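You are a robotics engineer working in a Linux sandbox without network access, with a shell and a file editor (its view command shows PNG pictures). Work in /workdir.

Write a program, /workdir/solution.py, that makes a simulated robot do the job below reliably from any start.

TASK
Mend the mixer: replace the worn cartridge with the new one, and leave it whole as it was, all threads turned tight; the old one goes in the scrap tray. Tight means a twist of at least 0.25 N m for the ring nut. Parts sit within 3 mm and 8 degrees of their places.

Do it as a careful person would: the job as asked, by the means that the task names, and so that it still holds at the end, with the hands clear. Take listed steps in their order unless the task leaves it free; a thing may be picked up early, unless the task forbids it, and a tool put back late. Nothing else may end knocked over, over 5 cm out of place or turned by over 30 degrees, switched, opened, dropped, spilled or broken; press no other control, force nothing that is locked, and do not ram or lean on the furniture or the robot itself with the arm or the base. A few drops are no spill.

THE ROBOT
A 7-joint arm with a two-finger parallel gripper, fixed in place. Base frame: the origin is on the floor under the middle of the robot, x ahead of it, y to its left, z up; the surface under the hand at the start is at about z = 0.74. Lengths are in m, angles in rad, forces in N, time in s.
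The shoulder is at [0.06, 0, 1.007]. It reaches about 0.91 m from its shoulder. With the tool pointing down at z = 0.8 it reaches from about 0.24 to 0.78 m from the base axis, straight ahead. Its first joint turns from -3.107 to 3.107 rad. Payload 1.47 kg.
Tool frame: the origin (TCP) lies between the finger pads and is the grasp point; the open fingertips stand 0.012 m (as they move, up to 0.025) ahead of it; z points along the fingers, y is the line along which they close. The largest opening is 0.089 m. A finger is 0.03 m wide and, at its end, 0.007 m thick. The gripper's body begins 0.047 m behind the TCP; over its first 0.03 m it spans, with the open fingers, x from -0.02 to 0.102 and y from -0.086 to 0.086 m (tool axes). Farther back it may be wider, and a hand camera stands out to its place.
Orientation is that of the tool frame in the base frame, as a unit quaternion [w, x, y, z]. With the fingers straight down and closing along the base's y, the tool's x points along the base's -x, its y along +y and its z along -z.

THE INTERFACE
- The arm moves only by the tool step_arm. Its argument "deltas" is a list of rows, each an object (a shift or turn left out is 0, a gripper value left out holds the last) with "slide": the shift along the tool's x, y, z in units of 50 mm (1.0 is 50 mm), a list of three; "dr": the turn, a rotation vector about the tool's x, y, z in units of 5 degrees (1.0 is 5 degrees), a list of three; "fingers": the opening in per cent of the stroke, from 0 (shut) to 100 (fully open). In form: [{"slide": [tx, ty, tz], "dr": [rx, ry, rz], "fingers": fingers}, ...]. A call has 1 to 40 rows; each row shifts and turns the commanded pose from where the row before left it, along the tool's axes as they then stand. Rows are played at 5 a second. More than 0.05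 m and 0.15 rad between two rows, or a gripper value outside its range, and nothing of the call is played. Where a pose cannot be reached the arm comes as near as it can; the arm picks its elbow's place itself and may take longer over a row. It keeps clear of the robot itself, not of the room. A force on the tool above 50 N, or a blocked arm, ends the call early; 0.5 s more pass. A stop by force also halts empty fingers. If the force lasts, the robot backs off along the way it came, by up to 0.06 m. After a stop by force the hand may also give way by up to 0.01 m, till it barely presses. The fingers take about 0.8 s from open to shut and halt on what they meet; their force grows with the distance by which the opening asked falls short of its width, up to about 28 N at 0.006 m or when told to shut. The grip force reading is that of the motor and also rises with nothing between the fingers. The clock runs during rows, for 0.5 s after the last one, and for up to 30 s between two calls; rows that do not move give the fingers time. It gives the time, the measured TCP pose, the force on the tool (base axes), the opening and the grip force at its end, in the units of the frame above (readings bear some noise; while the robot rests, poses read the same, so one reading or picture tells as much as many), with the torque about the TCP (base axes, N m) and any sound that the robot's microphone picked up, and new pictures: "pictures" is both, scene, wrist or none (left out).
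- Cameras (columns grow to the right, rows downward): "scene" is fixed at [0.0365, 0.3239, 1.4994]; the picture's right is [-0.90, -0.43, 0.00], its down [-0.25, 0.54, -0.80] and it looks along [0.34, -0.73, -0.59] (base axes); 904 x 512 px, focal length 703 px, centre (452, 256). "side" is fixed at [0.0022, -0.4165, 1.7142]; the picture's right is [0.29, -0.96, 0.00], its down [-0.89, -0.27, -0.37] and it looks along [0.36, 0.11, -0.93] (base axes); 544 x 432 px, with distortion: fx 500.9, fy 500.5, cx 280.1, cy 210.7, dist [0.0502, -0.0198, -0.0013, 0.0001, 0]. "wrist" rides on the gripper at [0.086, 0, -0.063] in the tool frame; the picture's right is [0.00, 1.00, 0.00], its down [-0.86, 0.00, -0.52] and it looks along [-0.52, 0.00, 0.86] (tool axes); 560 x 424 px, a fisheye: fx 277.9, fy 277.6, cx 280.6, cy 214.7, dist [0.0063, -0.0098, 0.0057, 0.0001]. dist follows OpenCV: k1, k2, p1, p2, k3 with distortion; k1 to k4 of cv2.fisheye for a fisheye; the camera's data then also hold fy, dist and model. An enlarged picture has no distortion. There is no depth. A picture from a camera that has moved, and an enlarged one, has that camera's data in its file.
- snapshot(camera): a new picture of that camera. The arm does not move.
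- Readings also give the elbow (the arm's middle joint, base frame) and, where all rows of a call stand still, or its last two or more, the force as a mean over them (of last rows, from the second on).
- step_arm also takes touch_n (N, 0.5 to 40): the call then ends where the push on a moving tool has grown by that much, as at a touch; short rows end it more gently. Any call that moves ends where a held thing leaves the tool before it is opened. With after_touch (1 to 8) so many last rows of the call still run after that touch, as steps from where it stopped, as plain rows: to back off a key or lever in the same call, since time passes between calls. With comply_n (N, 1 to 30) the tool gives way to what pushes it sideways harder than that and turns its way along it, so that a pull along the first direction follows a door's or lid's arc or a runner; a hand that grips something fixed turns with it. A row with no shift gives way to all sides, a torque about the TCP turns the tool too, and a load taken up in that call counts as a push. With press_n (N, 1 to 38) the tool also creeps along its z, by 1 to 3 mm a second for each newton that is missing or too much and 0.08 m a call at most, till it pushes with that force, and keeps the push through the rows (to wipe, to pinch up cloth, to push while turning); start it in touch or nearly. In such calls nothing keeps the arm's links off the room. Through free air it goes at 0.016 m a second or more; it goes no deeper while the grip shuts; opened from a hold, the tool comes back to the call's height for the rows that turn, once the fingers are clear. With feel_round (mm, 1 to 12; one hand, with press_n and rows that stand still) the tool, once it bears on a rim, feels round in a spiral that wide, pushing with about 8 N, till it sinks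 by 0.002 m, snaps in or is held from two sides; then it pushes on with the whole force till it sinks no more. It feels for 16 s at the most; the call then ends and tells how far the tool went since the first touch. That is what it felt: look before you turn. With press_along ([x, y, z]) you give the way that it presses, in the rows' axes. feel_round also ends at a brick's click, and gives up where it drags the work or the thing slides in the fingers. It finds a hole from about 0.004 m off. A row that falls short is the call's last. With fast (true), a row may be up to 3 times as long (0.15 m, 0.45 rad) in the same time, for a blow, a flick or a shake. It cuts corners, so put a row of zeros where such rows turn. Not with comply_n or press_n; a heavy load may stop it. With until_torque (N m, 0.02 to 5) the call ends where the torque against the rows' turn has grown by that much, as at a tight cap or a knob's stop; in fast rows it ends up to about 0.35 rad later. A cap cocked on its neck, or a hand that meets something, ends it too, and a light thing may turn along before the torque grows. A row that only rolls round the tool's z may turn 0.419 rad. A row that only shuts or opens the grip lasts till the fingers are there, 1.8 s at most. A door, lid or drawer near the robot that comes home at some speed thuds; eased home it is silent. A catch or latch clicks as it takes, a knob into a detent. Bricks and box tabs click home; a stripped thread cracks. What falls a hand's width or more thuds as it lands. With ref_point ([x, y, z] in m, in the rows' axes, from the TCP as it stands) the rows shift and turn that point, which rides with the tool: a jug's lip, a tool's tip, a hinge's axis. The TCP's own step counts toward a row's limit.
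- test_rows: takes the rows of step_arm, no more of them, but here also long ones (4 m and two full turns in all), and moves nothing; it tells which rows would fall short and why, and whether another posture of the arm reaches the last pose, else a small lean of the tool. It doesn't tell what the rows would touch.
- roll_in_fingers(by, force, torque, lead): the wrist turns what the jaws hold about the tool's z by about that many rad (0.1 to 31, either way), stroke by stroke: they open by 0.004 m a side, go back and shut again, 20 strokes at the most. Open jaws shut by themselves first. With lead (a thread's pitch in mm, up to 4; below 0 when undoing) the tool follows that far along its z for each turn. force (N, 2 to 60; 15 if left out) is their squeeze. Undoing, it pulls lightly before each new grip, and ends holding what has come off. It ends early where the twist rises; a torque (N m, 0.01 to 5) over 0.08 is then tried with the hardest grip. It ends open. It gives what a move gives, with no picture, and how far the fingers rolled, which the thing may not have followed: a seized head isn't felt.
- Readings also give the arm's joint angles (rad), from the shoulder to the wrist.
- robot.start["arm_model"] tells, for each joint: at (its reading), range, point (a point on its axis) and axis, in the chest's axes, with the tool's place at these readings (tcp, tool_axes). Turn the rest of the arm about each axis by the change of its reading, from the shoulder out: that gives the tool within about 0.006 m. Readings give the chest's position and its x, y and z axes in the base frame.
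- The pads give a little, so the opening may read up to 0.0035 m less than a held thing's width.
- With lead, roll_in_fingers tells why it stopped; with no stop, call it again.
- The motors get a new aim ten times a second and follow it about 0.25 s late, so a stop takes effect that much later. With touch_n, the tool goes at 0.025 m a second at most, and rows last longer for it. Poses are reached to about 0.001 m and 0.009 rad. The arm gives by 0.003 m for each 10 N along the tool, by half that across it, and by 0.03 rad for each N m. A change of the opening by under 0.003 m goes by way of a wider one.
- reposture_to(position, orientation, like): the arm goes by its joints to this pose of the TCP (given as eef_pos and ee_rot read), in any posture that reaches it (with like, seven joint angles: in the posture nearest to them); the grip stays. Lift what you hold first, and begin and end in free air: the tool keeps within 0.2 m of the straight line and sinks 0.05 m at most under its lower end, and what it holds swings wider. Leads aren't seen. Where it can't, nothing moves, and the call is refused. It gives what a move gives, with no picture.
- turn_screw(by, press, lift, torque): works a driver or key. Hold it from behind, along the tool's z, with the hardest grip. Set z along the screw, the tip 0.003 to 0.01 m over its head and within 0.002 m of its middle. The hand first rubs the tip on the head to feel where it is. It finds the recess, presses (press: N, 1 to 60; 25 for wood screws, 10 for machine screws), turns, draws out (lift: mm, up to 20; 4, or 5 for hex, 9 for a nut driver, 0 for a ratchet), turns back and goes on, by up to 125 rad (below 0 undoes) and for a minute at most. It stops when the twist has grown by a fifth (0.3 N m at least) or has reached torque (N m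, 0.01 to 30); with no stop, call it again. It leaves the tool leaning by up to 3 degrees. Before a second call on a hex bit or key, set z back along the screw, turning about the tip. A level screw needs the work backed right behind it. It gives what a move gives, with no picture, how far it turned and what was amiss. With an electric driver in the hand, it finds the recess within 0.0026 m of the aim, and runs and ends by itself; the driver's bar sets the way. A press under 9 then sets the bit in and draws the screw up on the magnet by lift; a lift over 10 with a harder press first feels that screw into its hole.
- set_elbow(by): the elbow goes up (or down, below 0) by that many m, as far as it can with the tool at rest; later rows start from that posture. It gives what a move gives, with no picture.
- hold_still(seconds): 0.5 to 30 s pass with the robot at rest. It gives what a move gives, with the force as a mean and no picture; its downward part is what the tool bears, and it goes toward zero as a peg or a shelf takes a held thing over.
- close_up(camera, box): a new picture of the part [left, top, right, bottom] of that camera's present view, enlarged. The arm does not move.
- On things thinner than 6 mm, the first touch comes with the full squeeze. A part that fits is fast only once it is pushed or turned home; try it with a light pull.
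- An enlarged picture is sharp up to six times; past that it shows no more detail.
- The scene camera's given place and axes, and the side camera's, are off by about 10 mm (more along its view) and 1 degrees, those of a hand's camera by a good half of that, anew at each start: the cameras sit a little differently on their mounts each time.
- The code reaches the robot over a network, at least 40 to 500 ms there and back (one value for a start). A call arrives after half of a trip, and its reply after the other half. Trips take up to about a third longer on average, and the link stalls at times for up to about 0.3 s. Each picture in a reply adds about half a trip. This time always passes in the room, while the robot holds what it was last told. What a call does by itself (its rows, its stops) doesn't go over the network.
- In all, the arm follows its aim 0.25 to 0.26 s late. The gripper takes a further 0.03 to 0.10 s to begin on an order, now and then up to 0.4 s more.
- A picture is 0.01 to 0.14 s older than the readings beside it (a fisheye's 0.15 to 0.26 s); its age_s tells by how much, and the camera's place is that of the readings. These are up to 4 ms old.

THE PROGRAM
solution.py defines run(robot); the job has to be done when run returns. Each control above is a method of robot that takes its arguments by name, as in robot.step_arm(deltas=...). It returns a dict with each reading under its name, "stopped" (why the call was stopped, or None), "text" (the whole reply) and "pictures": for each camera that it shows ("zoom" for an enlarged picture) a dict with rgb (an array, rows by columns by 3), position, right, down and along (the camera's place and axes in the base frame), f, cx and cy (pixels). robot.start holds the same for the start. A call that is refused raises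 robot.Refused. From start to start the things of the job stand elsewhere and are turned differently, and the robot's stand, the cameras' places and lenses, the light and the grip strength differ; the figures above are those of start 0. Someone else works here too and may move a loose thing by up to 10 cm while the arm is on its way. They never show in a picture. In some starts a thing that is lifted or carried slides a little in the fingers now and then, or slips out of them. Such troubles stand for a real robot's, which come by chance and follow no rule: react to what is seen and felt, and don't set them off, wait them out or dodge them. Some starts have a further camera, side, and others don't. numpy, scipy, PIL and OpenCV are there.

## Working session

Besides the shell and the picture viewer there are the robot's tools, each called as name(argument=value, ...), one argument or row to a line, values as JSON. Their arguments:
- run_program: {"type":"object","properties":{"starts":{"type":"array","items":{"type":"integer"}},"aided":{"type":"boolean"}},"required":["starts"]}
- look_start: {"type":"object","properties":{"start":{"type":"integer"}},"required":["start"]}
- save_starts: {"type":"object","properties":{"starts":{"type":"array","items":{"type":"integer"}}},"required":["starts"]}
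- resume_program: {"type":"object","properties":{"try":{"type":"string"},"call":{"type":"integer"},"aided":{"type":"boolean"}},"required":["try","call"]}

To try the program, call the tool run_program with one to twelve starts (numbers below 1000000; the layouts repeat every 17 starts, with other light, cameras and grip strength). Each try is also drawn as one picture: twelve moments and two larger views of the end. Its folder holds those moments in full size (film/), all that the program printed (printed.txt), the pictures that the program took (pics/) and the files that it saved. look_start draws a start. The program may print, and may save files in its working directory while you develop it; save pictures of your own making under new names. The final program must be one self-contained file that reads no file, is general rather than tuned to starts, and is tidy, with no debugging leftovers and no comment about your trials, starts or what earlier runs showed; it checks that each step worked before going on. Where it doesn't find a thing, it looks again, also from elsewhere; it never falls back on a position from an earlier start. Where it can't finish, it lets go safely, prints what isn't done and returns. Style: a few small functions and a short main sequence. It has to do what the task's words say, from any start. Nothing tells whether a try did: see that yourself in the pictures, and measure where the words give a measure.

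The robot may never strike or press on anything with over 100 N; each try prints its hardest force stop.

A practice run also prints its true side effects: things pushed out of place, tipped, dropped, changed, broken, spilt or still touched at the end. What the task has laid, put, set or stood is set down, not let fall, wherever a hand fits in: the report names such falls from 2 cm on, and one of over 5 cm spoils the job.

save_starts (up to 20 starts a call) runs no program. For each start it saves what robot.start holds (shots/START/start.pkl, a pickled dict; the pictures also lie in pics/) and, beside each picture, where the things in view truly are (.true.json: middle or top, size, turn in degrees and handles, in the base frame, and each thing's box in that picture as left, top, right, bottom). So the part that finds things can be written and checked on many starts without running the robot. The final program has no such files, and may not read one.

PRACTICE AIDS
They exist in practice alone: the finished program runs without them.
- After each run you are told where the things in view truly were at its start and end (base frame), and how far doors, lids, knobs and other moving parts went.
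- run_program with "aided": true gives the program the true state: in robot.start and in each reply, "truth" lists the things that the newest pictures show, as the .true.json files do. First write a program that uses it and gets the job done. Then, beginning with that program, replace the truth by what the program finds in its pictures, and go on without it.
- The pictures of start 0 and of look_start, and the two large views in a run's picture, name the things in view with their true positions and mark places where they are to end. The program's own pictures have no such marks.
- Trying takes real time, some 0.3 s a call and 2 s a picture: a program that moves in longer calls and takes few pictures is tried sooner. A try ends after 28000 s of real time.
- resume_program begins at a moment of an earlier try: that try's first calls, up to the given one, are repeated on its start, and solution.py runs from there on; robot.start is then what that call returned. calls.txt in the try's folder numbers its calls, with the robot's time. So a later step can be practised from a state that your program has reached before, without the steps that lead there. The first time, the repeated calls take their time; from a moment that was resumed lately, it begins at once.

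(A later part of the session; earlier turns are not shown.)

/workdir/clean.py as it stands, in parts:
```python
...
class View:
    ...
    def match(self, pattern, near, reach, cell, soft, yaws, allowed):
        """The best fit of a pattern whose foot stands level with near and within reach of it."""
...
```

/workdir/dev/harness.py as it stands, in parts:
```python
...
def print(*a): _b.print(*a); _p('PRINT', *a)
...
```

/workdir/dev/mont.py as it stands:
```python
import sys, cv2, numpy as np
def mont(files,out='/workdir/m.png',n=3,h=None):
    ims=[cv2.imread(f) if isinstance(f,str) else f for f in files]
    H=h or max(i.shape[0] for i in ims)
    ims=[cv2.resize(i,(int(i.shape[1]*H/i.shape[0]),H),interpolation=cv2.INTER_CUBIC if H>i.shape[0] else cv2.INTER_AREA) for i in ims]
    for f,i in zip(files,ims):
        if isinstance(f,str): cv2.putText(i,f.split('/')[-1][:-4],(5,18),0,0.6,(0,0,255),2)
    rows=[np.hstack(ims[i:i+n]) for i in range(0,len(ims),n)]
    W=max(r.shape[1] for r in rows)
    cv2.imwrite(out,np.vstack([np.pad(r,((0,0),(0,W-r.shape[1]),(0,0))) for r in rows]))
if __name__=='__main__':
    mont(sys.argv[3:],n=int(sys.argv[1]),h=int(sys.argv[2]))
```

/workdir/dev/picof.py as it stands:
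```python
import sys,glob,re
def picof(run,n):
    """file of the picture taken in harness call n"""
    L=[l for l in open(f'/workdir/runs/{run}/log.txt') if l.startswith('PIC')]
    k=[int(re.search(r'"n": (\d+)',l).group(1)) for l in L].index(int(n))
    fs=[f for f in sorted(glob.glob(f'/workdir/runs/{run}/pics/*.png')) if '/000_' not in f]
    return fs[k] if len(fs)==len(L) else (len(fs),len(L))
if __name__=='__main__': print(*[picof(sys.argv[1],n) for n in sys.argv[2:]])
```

run_program(
  starts=[7,4,10],
  aided=true,
)

```text
start 7: the program ran to its end; ended at 1020 s after 654 calls; force stops 0; side effects: none; picture: runs/056_start7/film.png
truly, at the start (base frame, m): new cartridge middle [0.3, -0.529, 0.777], turned -108.0 degrees; dome cover middle [0.435, -0.365, 0.843], turned -90.0 degrees; mixer handle middle [0.435, -0.401, 0.878], turned -90.0 degrees; scrap top [0.476, -0.497, 0.744], turned -154.0 degrees; carrier handle middle [0.265, -0.127, 0.828], turned -90.0 degrees; pink hood middle [0.355, -0.105, 0.763], turned -90.0 degrees; yellow hood middle [0.435, -0.105, 0.763], turned -90.0 degrees; green collar middle [0.36, 0.01, 0.749], turned -90.0 degrees; green hood middle [0.52, -0.105, 0.763], turned -90.0 degrees; vent insert middle [0.265, -0.057, 0.749], turned -90.0 degrees; vent insert middle [0.265, 0.009, 0.749], turned -90.0 degrees; pink collar middle [0.36, 0.095, 0.749], turned -90.0 degrees; vent insert middle [0.265, 0.075, 0.749], turned -90.0 degrees; bottle carrier middle [0.482, 0.095, 0.753], turned -90.0 degrees
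truly, at the end (base frame, m): new cartridge middle [0.343, -0.465, 0.777], turned 135.0 degrees; ring nut middle [0.304, -0.269, 0.764], turned 133.0 degrees; dome cover middle [0.325, -0.376, 0.754], turned -157.0 degrees; mixer handle middle [0.341, -0.269, 0.758], turned -47.0 degrees; worn cartridge middle [0.509, -0.307, 0.758], turned 160.0 degrees; scrap top [0.476, -0.497, 0.744], turned -154.0 degrees; scrap tray middle [0.476, -0.497, 0.754], turned -154.0 degrees; carrier handle middle [0.265, -0.127, 0.828], turned -90.0 degrees; tap leaflet middle [0.689, -0.37, 0.873], turned -95.0 degrees; pink hood middle [0.355, -0.105, 0.763], turned -90.0 degrees; yellow hood middle [0.435, -0.105, 0.763], turned -90.0 degrees; green hood middle [0.52, -0.105, 0.763], turned -90.0 degrees; vent insert middle [0.265, -0.057, 0.749], turned -90.0 degrees
TURNED ([0.544, -0.288, 0.748], -104.0, 180)
LAID ([0.544, -0.288, 0.748], -104.0, 180)
Setback: the ring nut was not found
Setback: the ring nut was not found
TURNED ([0.303, -0.278, 0.764], 135.0, 90)
Setback: the toppled ring nut is not between the fingers as it should be
NUT False ([0.304, -0.269, 0.764], 133.0, 90)
LAY FAILED the worn cartridge slipped out of the fingers
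Setback: the worn cartridge was not found
Setback: the worn cartridge was not found
Setback: the worn cartridge was not found
WORN False ([0.509, -0.307, 0.758], 160.0, 90)
LAY FAILED the hand did not get to [ 0.545 -0.325  0.86 ]
NEW True ([0.343, -0.465, 0.777], 135.0, 0)

start 4: the program ran to its end; ended at 1003 s after 603 calls; force stops 0; side effects: none; picture: runs/056_start4/film.png
truly, at the start (base frame, m): new cartridge middle [0.241, 0.375, 0.777], turned -15.0 degrees; dome cover middle [0.365, 0.485, 0.843], turned 0.0 degrees; mixer handle middle [0.401, 0.485, 0.878], turned 0.0 degrees; scrap top [0.554, 0.442, 0.744], turned -178.0 degrees; carrier handle middle [0.127, 0.315, 0.828], turned 0.0 degrees
truly, at the end (base frame, m): new cartridge middle [0.534, 0.285, 0.757], turned 60.0 degrees; ring nut middle [0.317, 0.335, 0.748], turned 39.0 degrees; dome cover middle [0.216, 0.495, 0.754], turned 1.0 degrees; mixer handle middle [0.412, 0.339, 0.758], turned -44.0 degrees; worn cartridge middle [0.298, 0.388, 0.757], turned -134.0 degrees; scrap top [0.554, 0.442, 0.744], turned -178.0 degrees; scrap tray middle [0.554, 0.442, 0.754], turned -178.0 degrees; carrier handle middle [0.127, 0.315, 0.828], turned 0.0 degrees; tap leaflet middle [0.376, 0.714, 0.873], turned -5.0 degrees
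TURNED ([0.317, 0.335, 0.748], 39.0, 180)
LAID ([0.317, 0.335, 0.748], 39.0, 180)
Setback: the ring nut is no longer where it was
Setback: the ring nut is no longer where it was
Setback: the ring nut is no longer where it was
NUT False ([0.317, 0.335, 0.748], 39.0, 180)
LAID ([0.298, 0.388, 0.757], -134.0, 90)
Setback: the worn cartridge was not found
Setback: the worn cartridge was not found
Setback: the worn cartridge was not found
WORN False ([0.298, 0.388, 0.757], -134.0, 90)
LAID ([0.505, 0.3, 0.758], -113.0, 90)
Setback: the new cartridge was not found
Setback: the hand did not get to [0.526 0.29  0.816]
Setback: the hand did not get to [0.526 0.29  0.816]
NEW False ([0.534, 0.285, 0.757], 60.0, 90)

start 10: the program ran to its end; ended at 1172 s after 591 calls; force stops 0; side effects: none; picture: runs/056_start10/film.png
truly, at the start (base frame, m): new cartridge middle [0.427, 0.409, 0.777], turned 142.0 degrees; dome cover middle [0.415, 0.485, 0.843], turned 0.0 degrees; mixer handle middle [0.451, 0.485, 0.878], turned 0.0 degrees; scrap top [0.594, 0.471, 0.744], turned 122.0 degrees
truly, at the end (base frame, m): new cartridge middle [0.324, 0.515, 0.777], turned 0.0 degrees; ring nut middle [0.389, 0.325, 0.748], turned -45.0 degrees; dome cover middle [0.497, 0.355, 0.754], turned -23.0 degrees; mixer handle middle [0.319, 0.389, 0.758], turned 23.0 degrees; worn cartridge middle [0.404, 0.319, 0.773], turned 133.0 degrees; scrap top [0.594, 0.471, 0.744], turned 122.0 degrees; yellow hood middle [0.155, 0.485, 0.763], turned 0.0 degrees; green hood middle [0.155, 0.57, 0.763], turned 0.0 degrees; pink hood middle [0.155, 0.405, 0.763], turned 0.0 degrees; carrier handle middle [0.177, 0.315, 0.828], turned 0.0 degrees; tap leaflet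 middle [0.429, 0.799, 0.873], turned -1.0 degrees; scrap tray middle [0.594, 0.471, 0.754], turned 122.0 degrees; vent insert middle [0.107, 0.315, 0.749], turned 0.0 degrees; green collar middle [0.04, 0.41, 0.749], turned 0.0 degrees; vent insert middle [0.041, 0.315, 0.749], turned 0.0 degrees; bottle carrier middle [-0.045, 0.533, 0.753], turned 0.0 degrees
TURNED ([0.386, 0.318, 0.748], -32.0, 180)
LAID ([0.386, 0.318, 0.748], -32.0, 180)
Setback: the ring nut was not found
Setback: the ring nut was not found
Setback: the ring nut was not found
NUT False ([0.386, 0.318, 0.748], -32.0, 180)
LAID ([0.398, 0.314, 0.774], 168.0, 55)
Setback: the worn cartridge was not found
Setback: the worn cartridge is not between the fingers as it should be
Setback: the worn cartridge is not between the fingers as it should be
WORN False ([0.404, 0.319, 0.773], 133.0, 66)
LAID ([0.305, 0.283, 0.758], 0.0, 90)
TURNED ([0.305, 0.247, 0.777], -101.0, 0)
NEW True ([0.324, 0.515, 0.777], 0.0, 0)
```

```bash
cd /workdir; for r in 056_start7 056_start4 056_start10; do echo == $r; grep -v "^PIC" runs/$r/log.txt | sed -n '/LAID/,$p' | grep "FIND.*\(fallen\|ring\|worn\)\|POSE top\|PRINT" | grep -v " none" | cut -c1-90 | head -24; done; for r in 056_start7 056_start4 056_start10; do grep -v "^PIC" runs/$r/log.txt | sed -n '/LAID/,$p' | grep -m1 "FIND.*ring";  grep -v "^PIC" runs/$r/log.txt | sed -n '/LAID/,$p' | grep -m1 "FIND.*worn"; done
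```

```text
== 056_start7
PRINT LAID ([0.544, -0.288, 0.748], -104.0, 180)
PRINT Setback: the ring nut was not found
PRINT Setback: the ring nut was not found
FIND 434 fallen nut reach 0.260 0.38 [ 0.5441 -0.2893  0.7398] 
POSE toppled ring nut 1 [-0.077  0.108] yaw -67 room -0.008
FIND 438 fallen nut reach 0.110 0.42 [ 0.5444 -0.2883  0.7398] 
POSE toppled ring nut 1552 [-0.068 -0.151] yaw 136 room 0.007
PRINT TURNED ([0.303, -0.278, 0.764], 135.0, 90)
PRINT Setback: the toppled ring nut is not between the fingers as it should be
PRINT NUT False ([0.304, -0.269, 0.764], 133.0, 90)
POSE toppled cartridge 1552 [-0.091  0.109] yaw -179 room 0.000
PRINT LAY FAILED the worn cartridge slipped out of the fingers
FIND 506 worn cartridge reach 0.110 0.39 [ 0.4635 -0.3259  0.7398] err 49.3
FIND 511 worn cartridge reach 0.110 0.36 [ 0.5174 -0.291   0.7398] err 18.1
FIND 516 worn cartridge reach 0.110 0.32 [ 0.5096 -0.3058  0.7398] err 1.3
PRINT Setback: the worn cartridge was not found
FIND 534 worn cartridge reach 0.260 0.42 [ 0.4648 -0.4074  0.7398] err 109.7
FIND 547 worn cartridge reach 0.260 0.42 [ 0.4652 -0.4074  0.7398] err 109.5
FIND 560 worn cartridge reach 0.260 0.44 [ 0.4646 -0.4074  0.7398] err 109.8
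PRINT Setback: the worn cartridge was not found
FIND 585 worn cartridge reach 0.260 0.43 [ 0.4649 -0.4072  0.7398] err 109.5
FIND 598 worn cartridge reach 0.260 0.43 [ 0.4649 -0.4072  0.7398] err 109.5
FIND 611 worn cartridge reach 0.260 0.41 [ 0.5168 -0.2941  0.7398] err 15.1
FIND 615 worn cartridge reach 0.110 0.34 [ 0.5095 -0.306   0.7398] err 1.1
== 056_start4
PRINT LAID ([0.317, 0.335, 0.748], 39.0, 180)
FIND 175 ring nut reach 0.250 0.61 [0.317  0.3359 0.74  ] err 0.9
FIND 179 ring nut reach 0.110 0.46 [0.3184 0.3346 0.74  ] err 1.5
PRINT Setback: the ring nut is no longer where it was
FIND 188 ring nut reach 0.110 0.48 [0.3184 0.3344 0.74  ] err 1.5
PRINT Setback: the ring nut is no longer where it was
FIND 202 ring nut reach 0.250 0.61 [0.3172 0.3361 0.74  ] err 1.1
FIND 206 ring nut reach 0.110 0.48 [0.3185 0.3346 0.74  ] err 1.6
PRINT Setback: the ring nut is no longer where it was
PRINT NUT False ([0.317, 0.335, 0.748], 39.0, 180)
POSE toppled cartridge 1376 [-0.08  -0.071] yaw 135 room -0.009
PRINT LAID ([0.298, 0.388, 0.757], -134.0, 90)
FIND 246 worn cartridge reach 0.250 0.33 [0.4042 0.4529 0.74  ] err 124.5
FIND 252 worn cartridge reach 0.250 0.33 [0.4042 0.4529 0.74  ] err 124.5
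PRINT Setback: the worn cartridge was not found
FIND 269 worn cartridge reach 0.250 0.33 [0.4043 0.4525 0.74  ] err 124.3
FIND 275 worn cartridge reach 0.250 0.34 [0.4042 0.4526 0.74  ] err 124.3
FIND 281 worn cartridge reach 0.250 0.33 [0.4043 0.4525 0.74  ] err 124.3
PRINT Setback: the worn cartridge was not found
FIND 299 worn cartridge reach 0.250 0.34 [0.4043 0.4525 0.74  ] err 124.3
FIND 305 worn cartridge reach 0.250 0.32 [0.4045 0.4525 0.74  ] err 124.5
FIND 311 worn cartridge reach 0.250 0.32 [0.4043 0.452  0.74  ] err 124.1
PRINT Setback: the worn cartridge was not found
PRINT WORN False ([0.298, 0.388, 0.757], -134.0, 90)
== 056_start10
PRINT LAID ([0.386, 0.318, 0.748], -32.0, 180)
FIND 172 ring nut reach 0.250 0.46 [0.3888 0.3249 0.7397] err 7.5
FIND 191 ring nut reach 0.250 0.52 [0.3828 0.3251 0.7397] err 7.7
PRINT Setback: the ring nut was not found
FIND 223 ring nut reach 0.250 0.52 [0.3827 0.3252 0.7397] err 7.9
FIND 242 ring nut reach 0.250 0.53 [0.383  0.3249 0.7397] err 7.5
FIND 261 ring nut reach 0.250 0.52 [0.3828 0.3245 0.7397] err 7.2
PRINT Setback: the ring nut was not found
FIND 283 ring nut reach 0.250 0.49 [0.3894 0.3249 0.7397] err 7.7
FIND 302 ring nut reach 0.250 0.50 [0.3827 0.3251 0.7397] err 7.8
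FIND 321 ring nut reach 0.250 0.51 [0.383  0.3251 0.7397] err 7.7
FIND 325 ring nut reach 0.110 0.51 [0.3878 0.3165 0.7397] err 2.3
PRINT Setback: the ring nut was not found
PRINT NUT False ([0.386, 0.318, 0.748], -32.0, 180)
POSE toppled cartridge 1477 [-0.04  -0.161] yaw 158 room 0.003
PRINT LAID ([0.398, 0.314, 0.774], 168.0, 55)
FIND 365 worn cartridge reach 0.250 0.49 [0.4566 0.5121 0.7397] err 206.6
FIND 378 worn cartridge reach 0.250 0.49 [0.4563 0.5121 0.7397] err 206.5
PRINT Setback: the worn cartridge was not found
FIND 396 worn cartridge reach 0.250 0.30 [0.4545 0.4565 0.7397] err 153.3
FIND 405 worn cartridge reach 0.250 0.31 [0.3789 0.3252 0.7397] err 22.1
FIND 409 worn cartridge reach 0.110 0.32 [0.3761 0.3206 0.7397] err 22.9
FIND 413 worn cartridge reach 0.015 0.34 [0.386  0.3185 0.7397] err 12.8
PRINT Setback: the worn cartridge is not between the fingers as it should be
FIND 168 ring nut reach 0.110 none 
FIND 506 worn cartridge reach 0.110 0.39 [ 0.4635 -0.3259  0.7398] err 49.3
FIND 169 ring nut reach 0.110 none 
FIND 240 worn cartridge reach 0.110 none 
FIND 165 ring nut reach 0.110 none 
FIND 355 worn cartridge reach 0.110 none 
```

```bash
cd /workdir; python3 dev/mont.py 4 400 $(python3 dev/picof.py 056_start7 168 438 516) $(python3 dev/picof.py 056_start4 169 179 240) $(python3 dev/picof.py 056_start10 165 325)
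```

```text
(no output)
```

View /workdir/m.png

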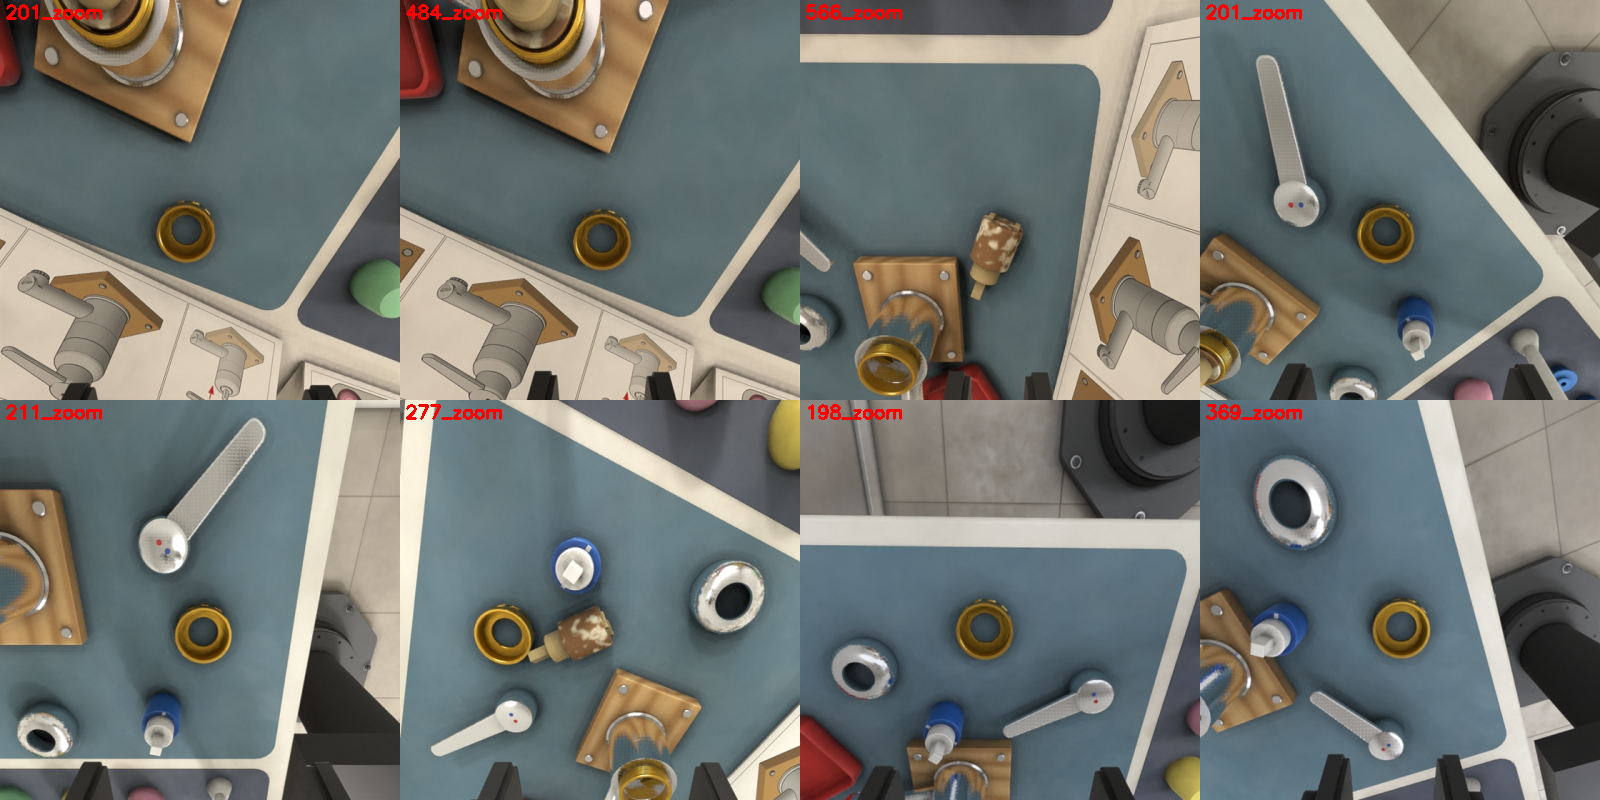

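```bash
cd /workdir; cat runs/0{23,24,33,53,54}_*/log.txt | grep "^FIND.*err" | python3 -c "
import sys,re,collections,numpy as np
D=collections.defaultdict(list)
for l in sys.stdin:
    m=re.match(r'FIND \d+ (.*) reach (\S+) (\S+) .* err (\S+)',l)
    if m and float(m[4])<8: D[m[1],min(float(m[2]),0.2)].append(float(m[3]))
for k in sorted(D): print(k,len(D[k]),np.round(np.sort(D[k])[:8],2),np.median(D[k]))
"
```

```text
('dome cover', 0.015) 46 [0.5  0.51 0.52 0.54 0.56 0.57 0.6  0.61] 0.7
('dome cover', 0.11) 63 [0.7  0.7  0.73 0.74 0.74 0.75 0.75 0.76] 0.84
('mixer handle', 0.015) 57 [0.78 0.82 0.85 0.86 0.88 0.88 0.9  0.91] 0.94
('mixer handle', 0.03) 2 [0.79 0.94] 0.865
('mixer handle', 0.035) 333 [0.86 0.87 0.88 0.88 0.89 0.9  0.91 0.91] 0.97
('mixer handle', 0.06) 45 [0.9  0.91 0.91 0.91 0.91 0.91 0.92 0.92] 0.94
('mixer handle', 0.11) 80 [0.69 0.74 0.77 0.78 0.79 0.79 0.8  0.83] 0.91
('mixer handle', 0.2) 1 [0.74] 0.74
('new cartridge', 0.015) 49 [0.41 0.41 0.42 0.42 0.46 0.47 0.48 0.48] 0.54
('new cartridge', 0.11) 61 [0.45 0.47 0.48 0.48 0.48 0.51 0.52 0.52] 0.56
('new cartridge', 0.2) 169 [0.27 0.27 0.27 0.28 0.28 0.29 0.29 0.3 ] 0.48
('ring nut', 0.015) 47 [0.63 0.78 0.78 0.79 0.81 0.82 0.83 0.85] 0.94
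('ring nut', 0.11) 67 [0.5  0.51 0.51 0.61 0.64 0.67 0.79 0.86] 0.95
('ring nut', 0.2) 16 [0.52 0.53 0.53 0.53 0.54 0.54 0.54 0.54] 0.54
('scrap', 0.11) 54 [0.65 0.66 0.66 0.7  0.71 0.71 0.71 0.71] 0.83
('scrap', 0.2) 190 [0.41 0.42 0.43 0.45 0.47 0.47 0.47 0.48] 0.625
('worn cartridge', 0.012) 46 [0.48 0.49 0.49 0.49 0.5  0.5  0.5  0.5 ] 0.52
```

```bash
cd /workdir; wc -l src/*.py; cat src/a_head.py src/b_vision.py
```

```text
   40 src/a_head.py
  167 src/b_vision.py
  209 src/c_arm.py
  283 src/d_bench.py
  399 src/e_job.py
 1098 total
"""Replace the cartridge of a mixer tap.

Handle, dome and ring nut come off and are parked on the mat, the worn cartridge goes
into the scrap tray, the new one goes in, and the parts go back on in reverse order.
Lengths are in m and angles in rad; a yaw is the heading of a thing's (or the tool's) x.
"""
import re
from collections import namedtuple
from itertools import product

import cv2
import numpy as np
from scipy.optimize import least_squares
from scipy.spatial.transform import Rotation

UP = np.array([0.0, 0.0, 1.0])
TRIES = 6


class Setback(Exception):
    """Something did not work; the step may be tried again."""


def wrap(angle, period=2 * np.pi):
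    return (angle + period / 2) % period - period / 2


def heading(yaw):
    return np.array([np.cos(yaw), np.sin(yaw), 0.0])


def turn(vector):
    return Rotation.from_rotvec(vector).as_matrix()


def apart(a, b):
    """Distance on the table's plane."""
    return np.linalg.norm((np.asarray(a) - b)[..., :2], axis=-1)


# ---------------------------------------------------------------- pictures

ANY = (-9, 9)
COLOURS = {  # bounds on the logarithms of red / blue, green / the other two, and brightness
    "mat": ((-0.46, -0.16), (0.005, 0.13), (-1.5, -0.2)),
    "wood": ((0.28, 0.95), (-0.16, 0.19), ANY),
    "brass": ((0.7, 9), (0.2, 9), (-1.0, 9)),
    "gleam": ((0.15, 9), (0.065, 9), (-0.1, 9)),  # brass that mirrors a lamp
    "red": ((0.17, 9), (-9, -0.09), ANY),
    "blue": ((-9, -0.45), (-9, 0.06), ANY),
    "indigo": ((-9, -0.15), (-9, -0.035), ANY),
    "silver": ((-0.13, 0.2), (-0.06, 0.06), (-0.6, 9)),
}
SOFTNESS = (0.025, 0.01, 0.08)
MAT_RGB = np.array([0.42, 0.51, 0.56])  # as a share of white

# An outline is a level box with rounded corners (a circle by default) that has its colours
# inside, or with sign -1 outside.
Outline = namedtuple("Outline", "colours height radius box offset sign", defaults=((0, 0), (0, 0), 1))
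Found = namedtuple("Found", "score place yaw posture", defaults=[None])


class Pattern:
    """A thing's outlines in each of its postures, the width of the cells in which it is sought,
    and the turn after which it looks the same (0 if it is round)."""

    def __init__(self, postures, cell, period, least_score, yaw_steps=24):
        self.postures, self.cell, self.period = postures, cell, period
        self.least_score, self.yaw_steps = least_score, yaw_steps
        self.outlines = [outline for posture in postures for outline in posture]
        self.size = max(np.hypot(*np.add(o.box, np.abs(o.offset))) + o.radius for o in self.outlines)


BOARD = Pattern([[Outline("wood", 0.012, 0.047), Outline("mat", 0.012, 0.052, sign=-1)]], 0.008, 0, 0.36)
DOT_HEIGHT = 0.0276
DOTS = Pattern([[Outline("red", DOT_HEIGHT, 0.0017, offset=(0, 0.004)),
                 Outline("indigo", DOT_HEIGHT, 0.0017, offset=(0, -0.004))]], 0.0008, 2 * np.pi, 0.55)
DOME_TOP = Pattern([[Outline("silver", 0.0295, 0.014, sign=-1),
                     Outline("silver", 0.023, 0.0255)]], 0.0012, 0, 0.5)
NUT_TOP = Pattern([[Outline("brass gleam", 0.017, 0.013, sign=-1),
                    Outline("brass gleam", 0.017, 0.024)]], 0.0012, 0, 0.45)
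NEW_BODY = Pattern([[Outline("blue", 0.002, 0.0175), Outline("silver", 0.040, 0.012),
                     Outline("silver", 0.057, 0.012)]], 0.0012, 0, 0.27)
WORN_BODY = Pattern([[Outline("wood", 0.002, 0.0175), Outline("wood", 0.040, 0.0175)]], 0.0012, 0, 0.3)
TRAY_RIM = Pattern([[Outline("red", 0.028, 0.01, box=(0.035, 0.045))]], 0.002, np.pi, 0.4)

# Toppled parts. One that lies on its side has its top along x.
LEVER_LEFT, LEVER_RIGHT = ((Outline("silver", 0.036, 0.003, box=(0.0105, 0.013)),
                            Outline("silver", 0.023, 0.0025, box=(0, 0.016), offset=(0.007, side * 0.038)),
                            Outline("silver", 0.016, 0.0025, box=(0, 0.016), offset=(0.007, side * 0.070)))
                           for side in (1, -1))
LEVER_DOWN = Outline("silver", 0.029, 0.0185), Outline("silver", 0.005, 0.008, box=(0, 0.026), offset=(0, 0.055))
THREAD_UP = Outline("brass gleam", 0.017, 0.024), Outline("brass gleam", 0.017, 0.020, sign=-1)
NEW_DOWN, WORN_DOWN = ((Outline(body, 0.02, 0.002, box=(0.018, 0.0155)),
                        Outline(stem, 0.02, 0.002, box=(0.015, 0.007), offset=(0.038, 0)))
                       for body, stem in (("blue", "silver"), ("wood", "wood")))
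HANDLE_FALLEN = Pattern([LEVER_LEFT, LEVER_RIGHT, LEVER_DOWN], 0.002, 2 * np.pi, 0.5, yaw_steps=90)
NUT_FALLEN = Pattern([THREAD_UP], 0.0012, 0, 0.35)
NEW_FALLEN = Pattern([NEW_DOWN], 0.002, 2 * np.pi, 0.35, yaw_steps=60)
WORN_FALLEN = Pattern([WORN_DOWN], 0.002, 2 * np.pi, 0.35, yaw_steps=60)


def grid(centre, half, cell):
    """A level square of points round a centre; its rows go along y, its columns along x."""
    n = int(np.ceil(half / cell))
    x, y = np.meshgrid(*[np.arange(-n, n + 1) * cell] * 2)
    return centre + np.dstack([x, y, np.zeros_like(x)])


def project(camera, points):
    """The pixels at which a camera shows points of the base frame."""
    x, y, z = ((points - camera["position"]) @ camera[axis] for axis in ("right", "down", "along"))
    k = camera.get("dist")
    if camera.get("model") == "fisheye":
        r = np.hypot(x, y) + 1e-9
        angle = np.arctan2(r, z)
        scale = angle * np.polyval([*k[3::-1], 1], angle ** 2) / r
    else:
        scale = 1 / np.maximum(z, 1e-3)
        if k is not None:
            scale = scale * np.polyval([k[1], k[0], 1], np.minimum((x * x + y * y) * scale ** 2, 1))
    return np.stack([camera["cx"] + camera["f"] * x * scale,
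                     camera["cy"] + camera.get("fy", camera["f"]) * y * scale], -1)


def resample(camera, image, points):
    """An image's values at a 2-d array of points; NaN where they lie outside of it."""
    pixels = (project(camera, points) - 0.5).astype(np.float32)
    return cv2.remap(image, pixels, None, cv2.INTER_LINEAR, borderValue=(np.nan,) * 3)


def brightest_white(rgb):
    """The colour of the picture's brightest fifth, which is taken to be white."""
    pixels = rgb[::3, ::3].reshape(-1, 3).astype(float)
    pixels = pixels[pixels.max(1) < 250]
    level = pixels.min(1)
    return np.median(pixels[level >= np.percentile(level, 80)], 0)


class View:
    """A picture with its colours balanced."""

    def __init__(self, camera, white=None):
        self.camera = camera
        self.rgb = cv2.GaussianBlur(camera["rgb"].astype(np.float32), (0, 0), 0.8)
        white = brightest_white(camera["rgb"]) if white is None else white
        r, g, b = np.log(self.rgb / white + 0.03).astype(np.float32).transpose(2, 0, 1)
        self.tones = np.dstack([r - b, g - (r + b) / 2, (r + g + b) / 3])

    def shows(self, colours, points):
        """How well each point has one of the named colours, from 0 to 1; 0 outside the picture."""
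        tones = resample(self.camera, self.tones, points)[:, :, None]
        low, high = np.moveaxis([COLOURS[name] for name in colours.split()], -1, 0)
        inside = (np.minimum(tones - low, high - tones) / SOFTNESS).min(-1).max(-1)
        return np.nan_to_num(0.5 + 0.5 * np.tanh(inside / 2)).astype(np.float32)

    def match(self, pattern, near, reach, cell, soft, yaws, allowed):
        """The best fit of a pattern whose foot stands level with near and within reach of it."""
        places, patch = grid(near, reach, cell), grid(np.zeros(3), pattern.size + 3 * soft, cell)
        half = (len(places) + len(patch) - 2.5) / 2 * cell
        plans = {o: self.shows(o.colours, grid(near + o.height * UP, half, cell)) for o in pattern.outlines}
        best, mask = Found(0, near, 0), allowed(places)
        for posture, yaw in product(pattern.postures, yaws):
            local = (patch @ turn(yaw * UP))[..., :2]
            fits = [cv2.matchTemplate(plans[o], edge_filter(o, local, soft), cv2.TM_CCORR) for o in posture]
            scores = mask * np.prod(np.maximum(fits, 0), 0) ** (1 / len(fits))
            if scores.max() > best.score:
                best = Found(scores.max(), places.reshape(-1, 3)[scores.argmax()], yaw, posture)
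        return best

    def find(self, pattern, near, reach, allowed=lambda places: 1):
        """Where a pattern is, sought first roughly and then finely; None if it is not there."""
        cell, steps = pattern.cell, pattern.yaw_steps
        yaws = np.arange(steps) * pattern.period / steps if pattern.period else [0]
        rough = self.match(pattern, near, reach, cell, 1.5 * cell, yaws, allowed)
        if rough.score < pattern.least_score:
            return None
        yaws = rough.yaw + np.linspace(-1, 1, 1000 // steps) * pattern.period / steps if pattern.period else [0]
        fine = self.match(pattern, rough.place, 2 * cell, cell / 8, cell, yaws, allowed)
        return fine._replace(score=rough.score)


def box_distance(points, half):
    """Signed distance of 2-d points from the edge of a box round the origin."""
    beyond = np.abs(points) - half
    return np.linalg.norm(np.maximum(beyond, 0), axis=-1) + np.minimum(beyond.max(-1), 0)


def edge_filter(outline, points, soft):
    """Weights that give the mean just inside an outline less the mean just outside it."""
    depth = outline.sign * (outline.radius - box_distance(points - outline.offset, outline.box)) / soft
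    weights = depth * np.exp(-depth ** 2 / 2)
    inner, outer = np.maximum(weights, 0), np.maximum(-weights, 0)
    return (inner / inner.sum() - outer / outer.sum()).astype(np.float32)


def cartridge_yaw(view, foot):
    """The heading of the two white marks on the new cartridge's shoulder; None if none shows."""
    angles = np.radians(np.arange(360))
    ring = np.array([[foot + r * heading(a) + 0.040 * UP for a in angles] for r in (0.0140, 0.0148, 0.0156)])
    blue = view.shows("blue", ring).mean(0)
    blue = np.mean([np.roll(blue, shift) for shift in range(-4, 5)], 0)
    marks = np.maximum(np.minimum(np.roll(blue, 12), np.roll(blue, -12)) - blue, 0).reshape(2, 180).sum(0)
    weights = marks * (np.abs(wrap(angles[:180] - angles[marks.argmax()], np.pi)) < 0.15)
    return np.angle(weights @ np.exp(2j * angles[:180])) / 2 if marks.max() > 0.2 else None
```

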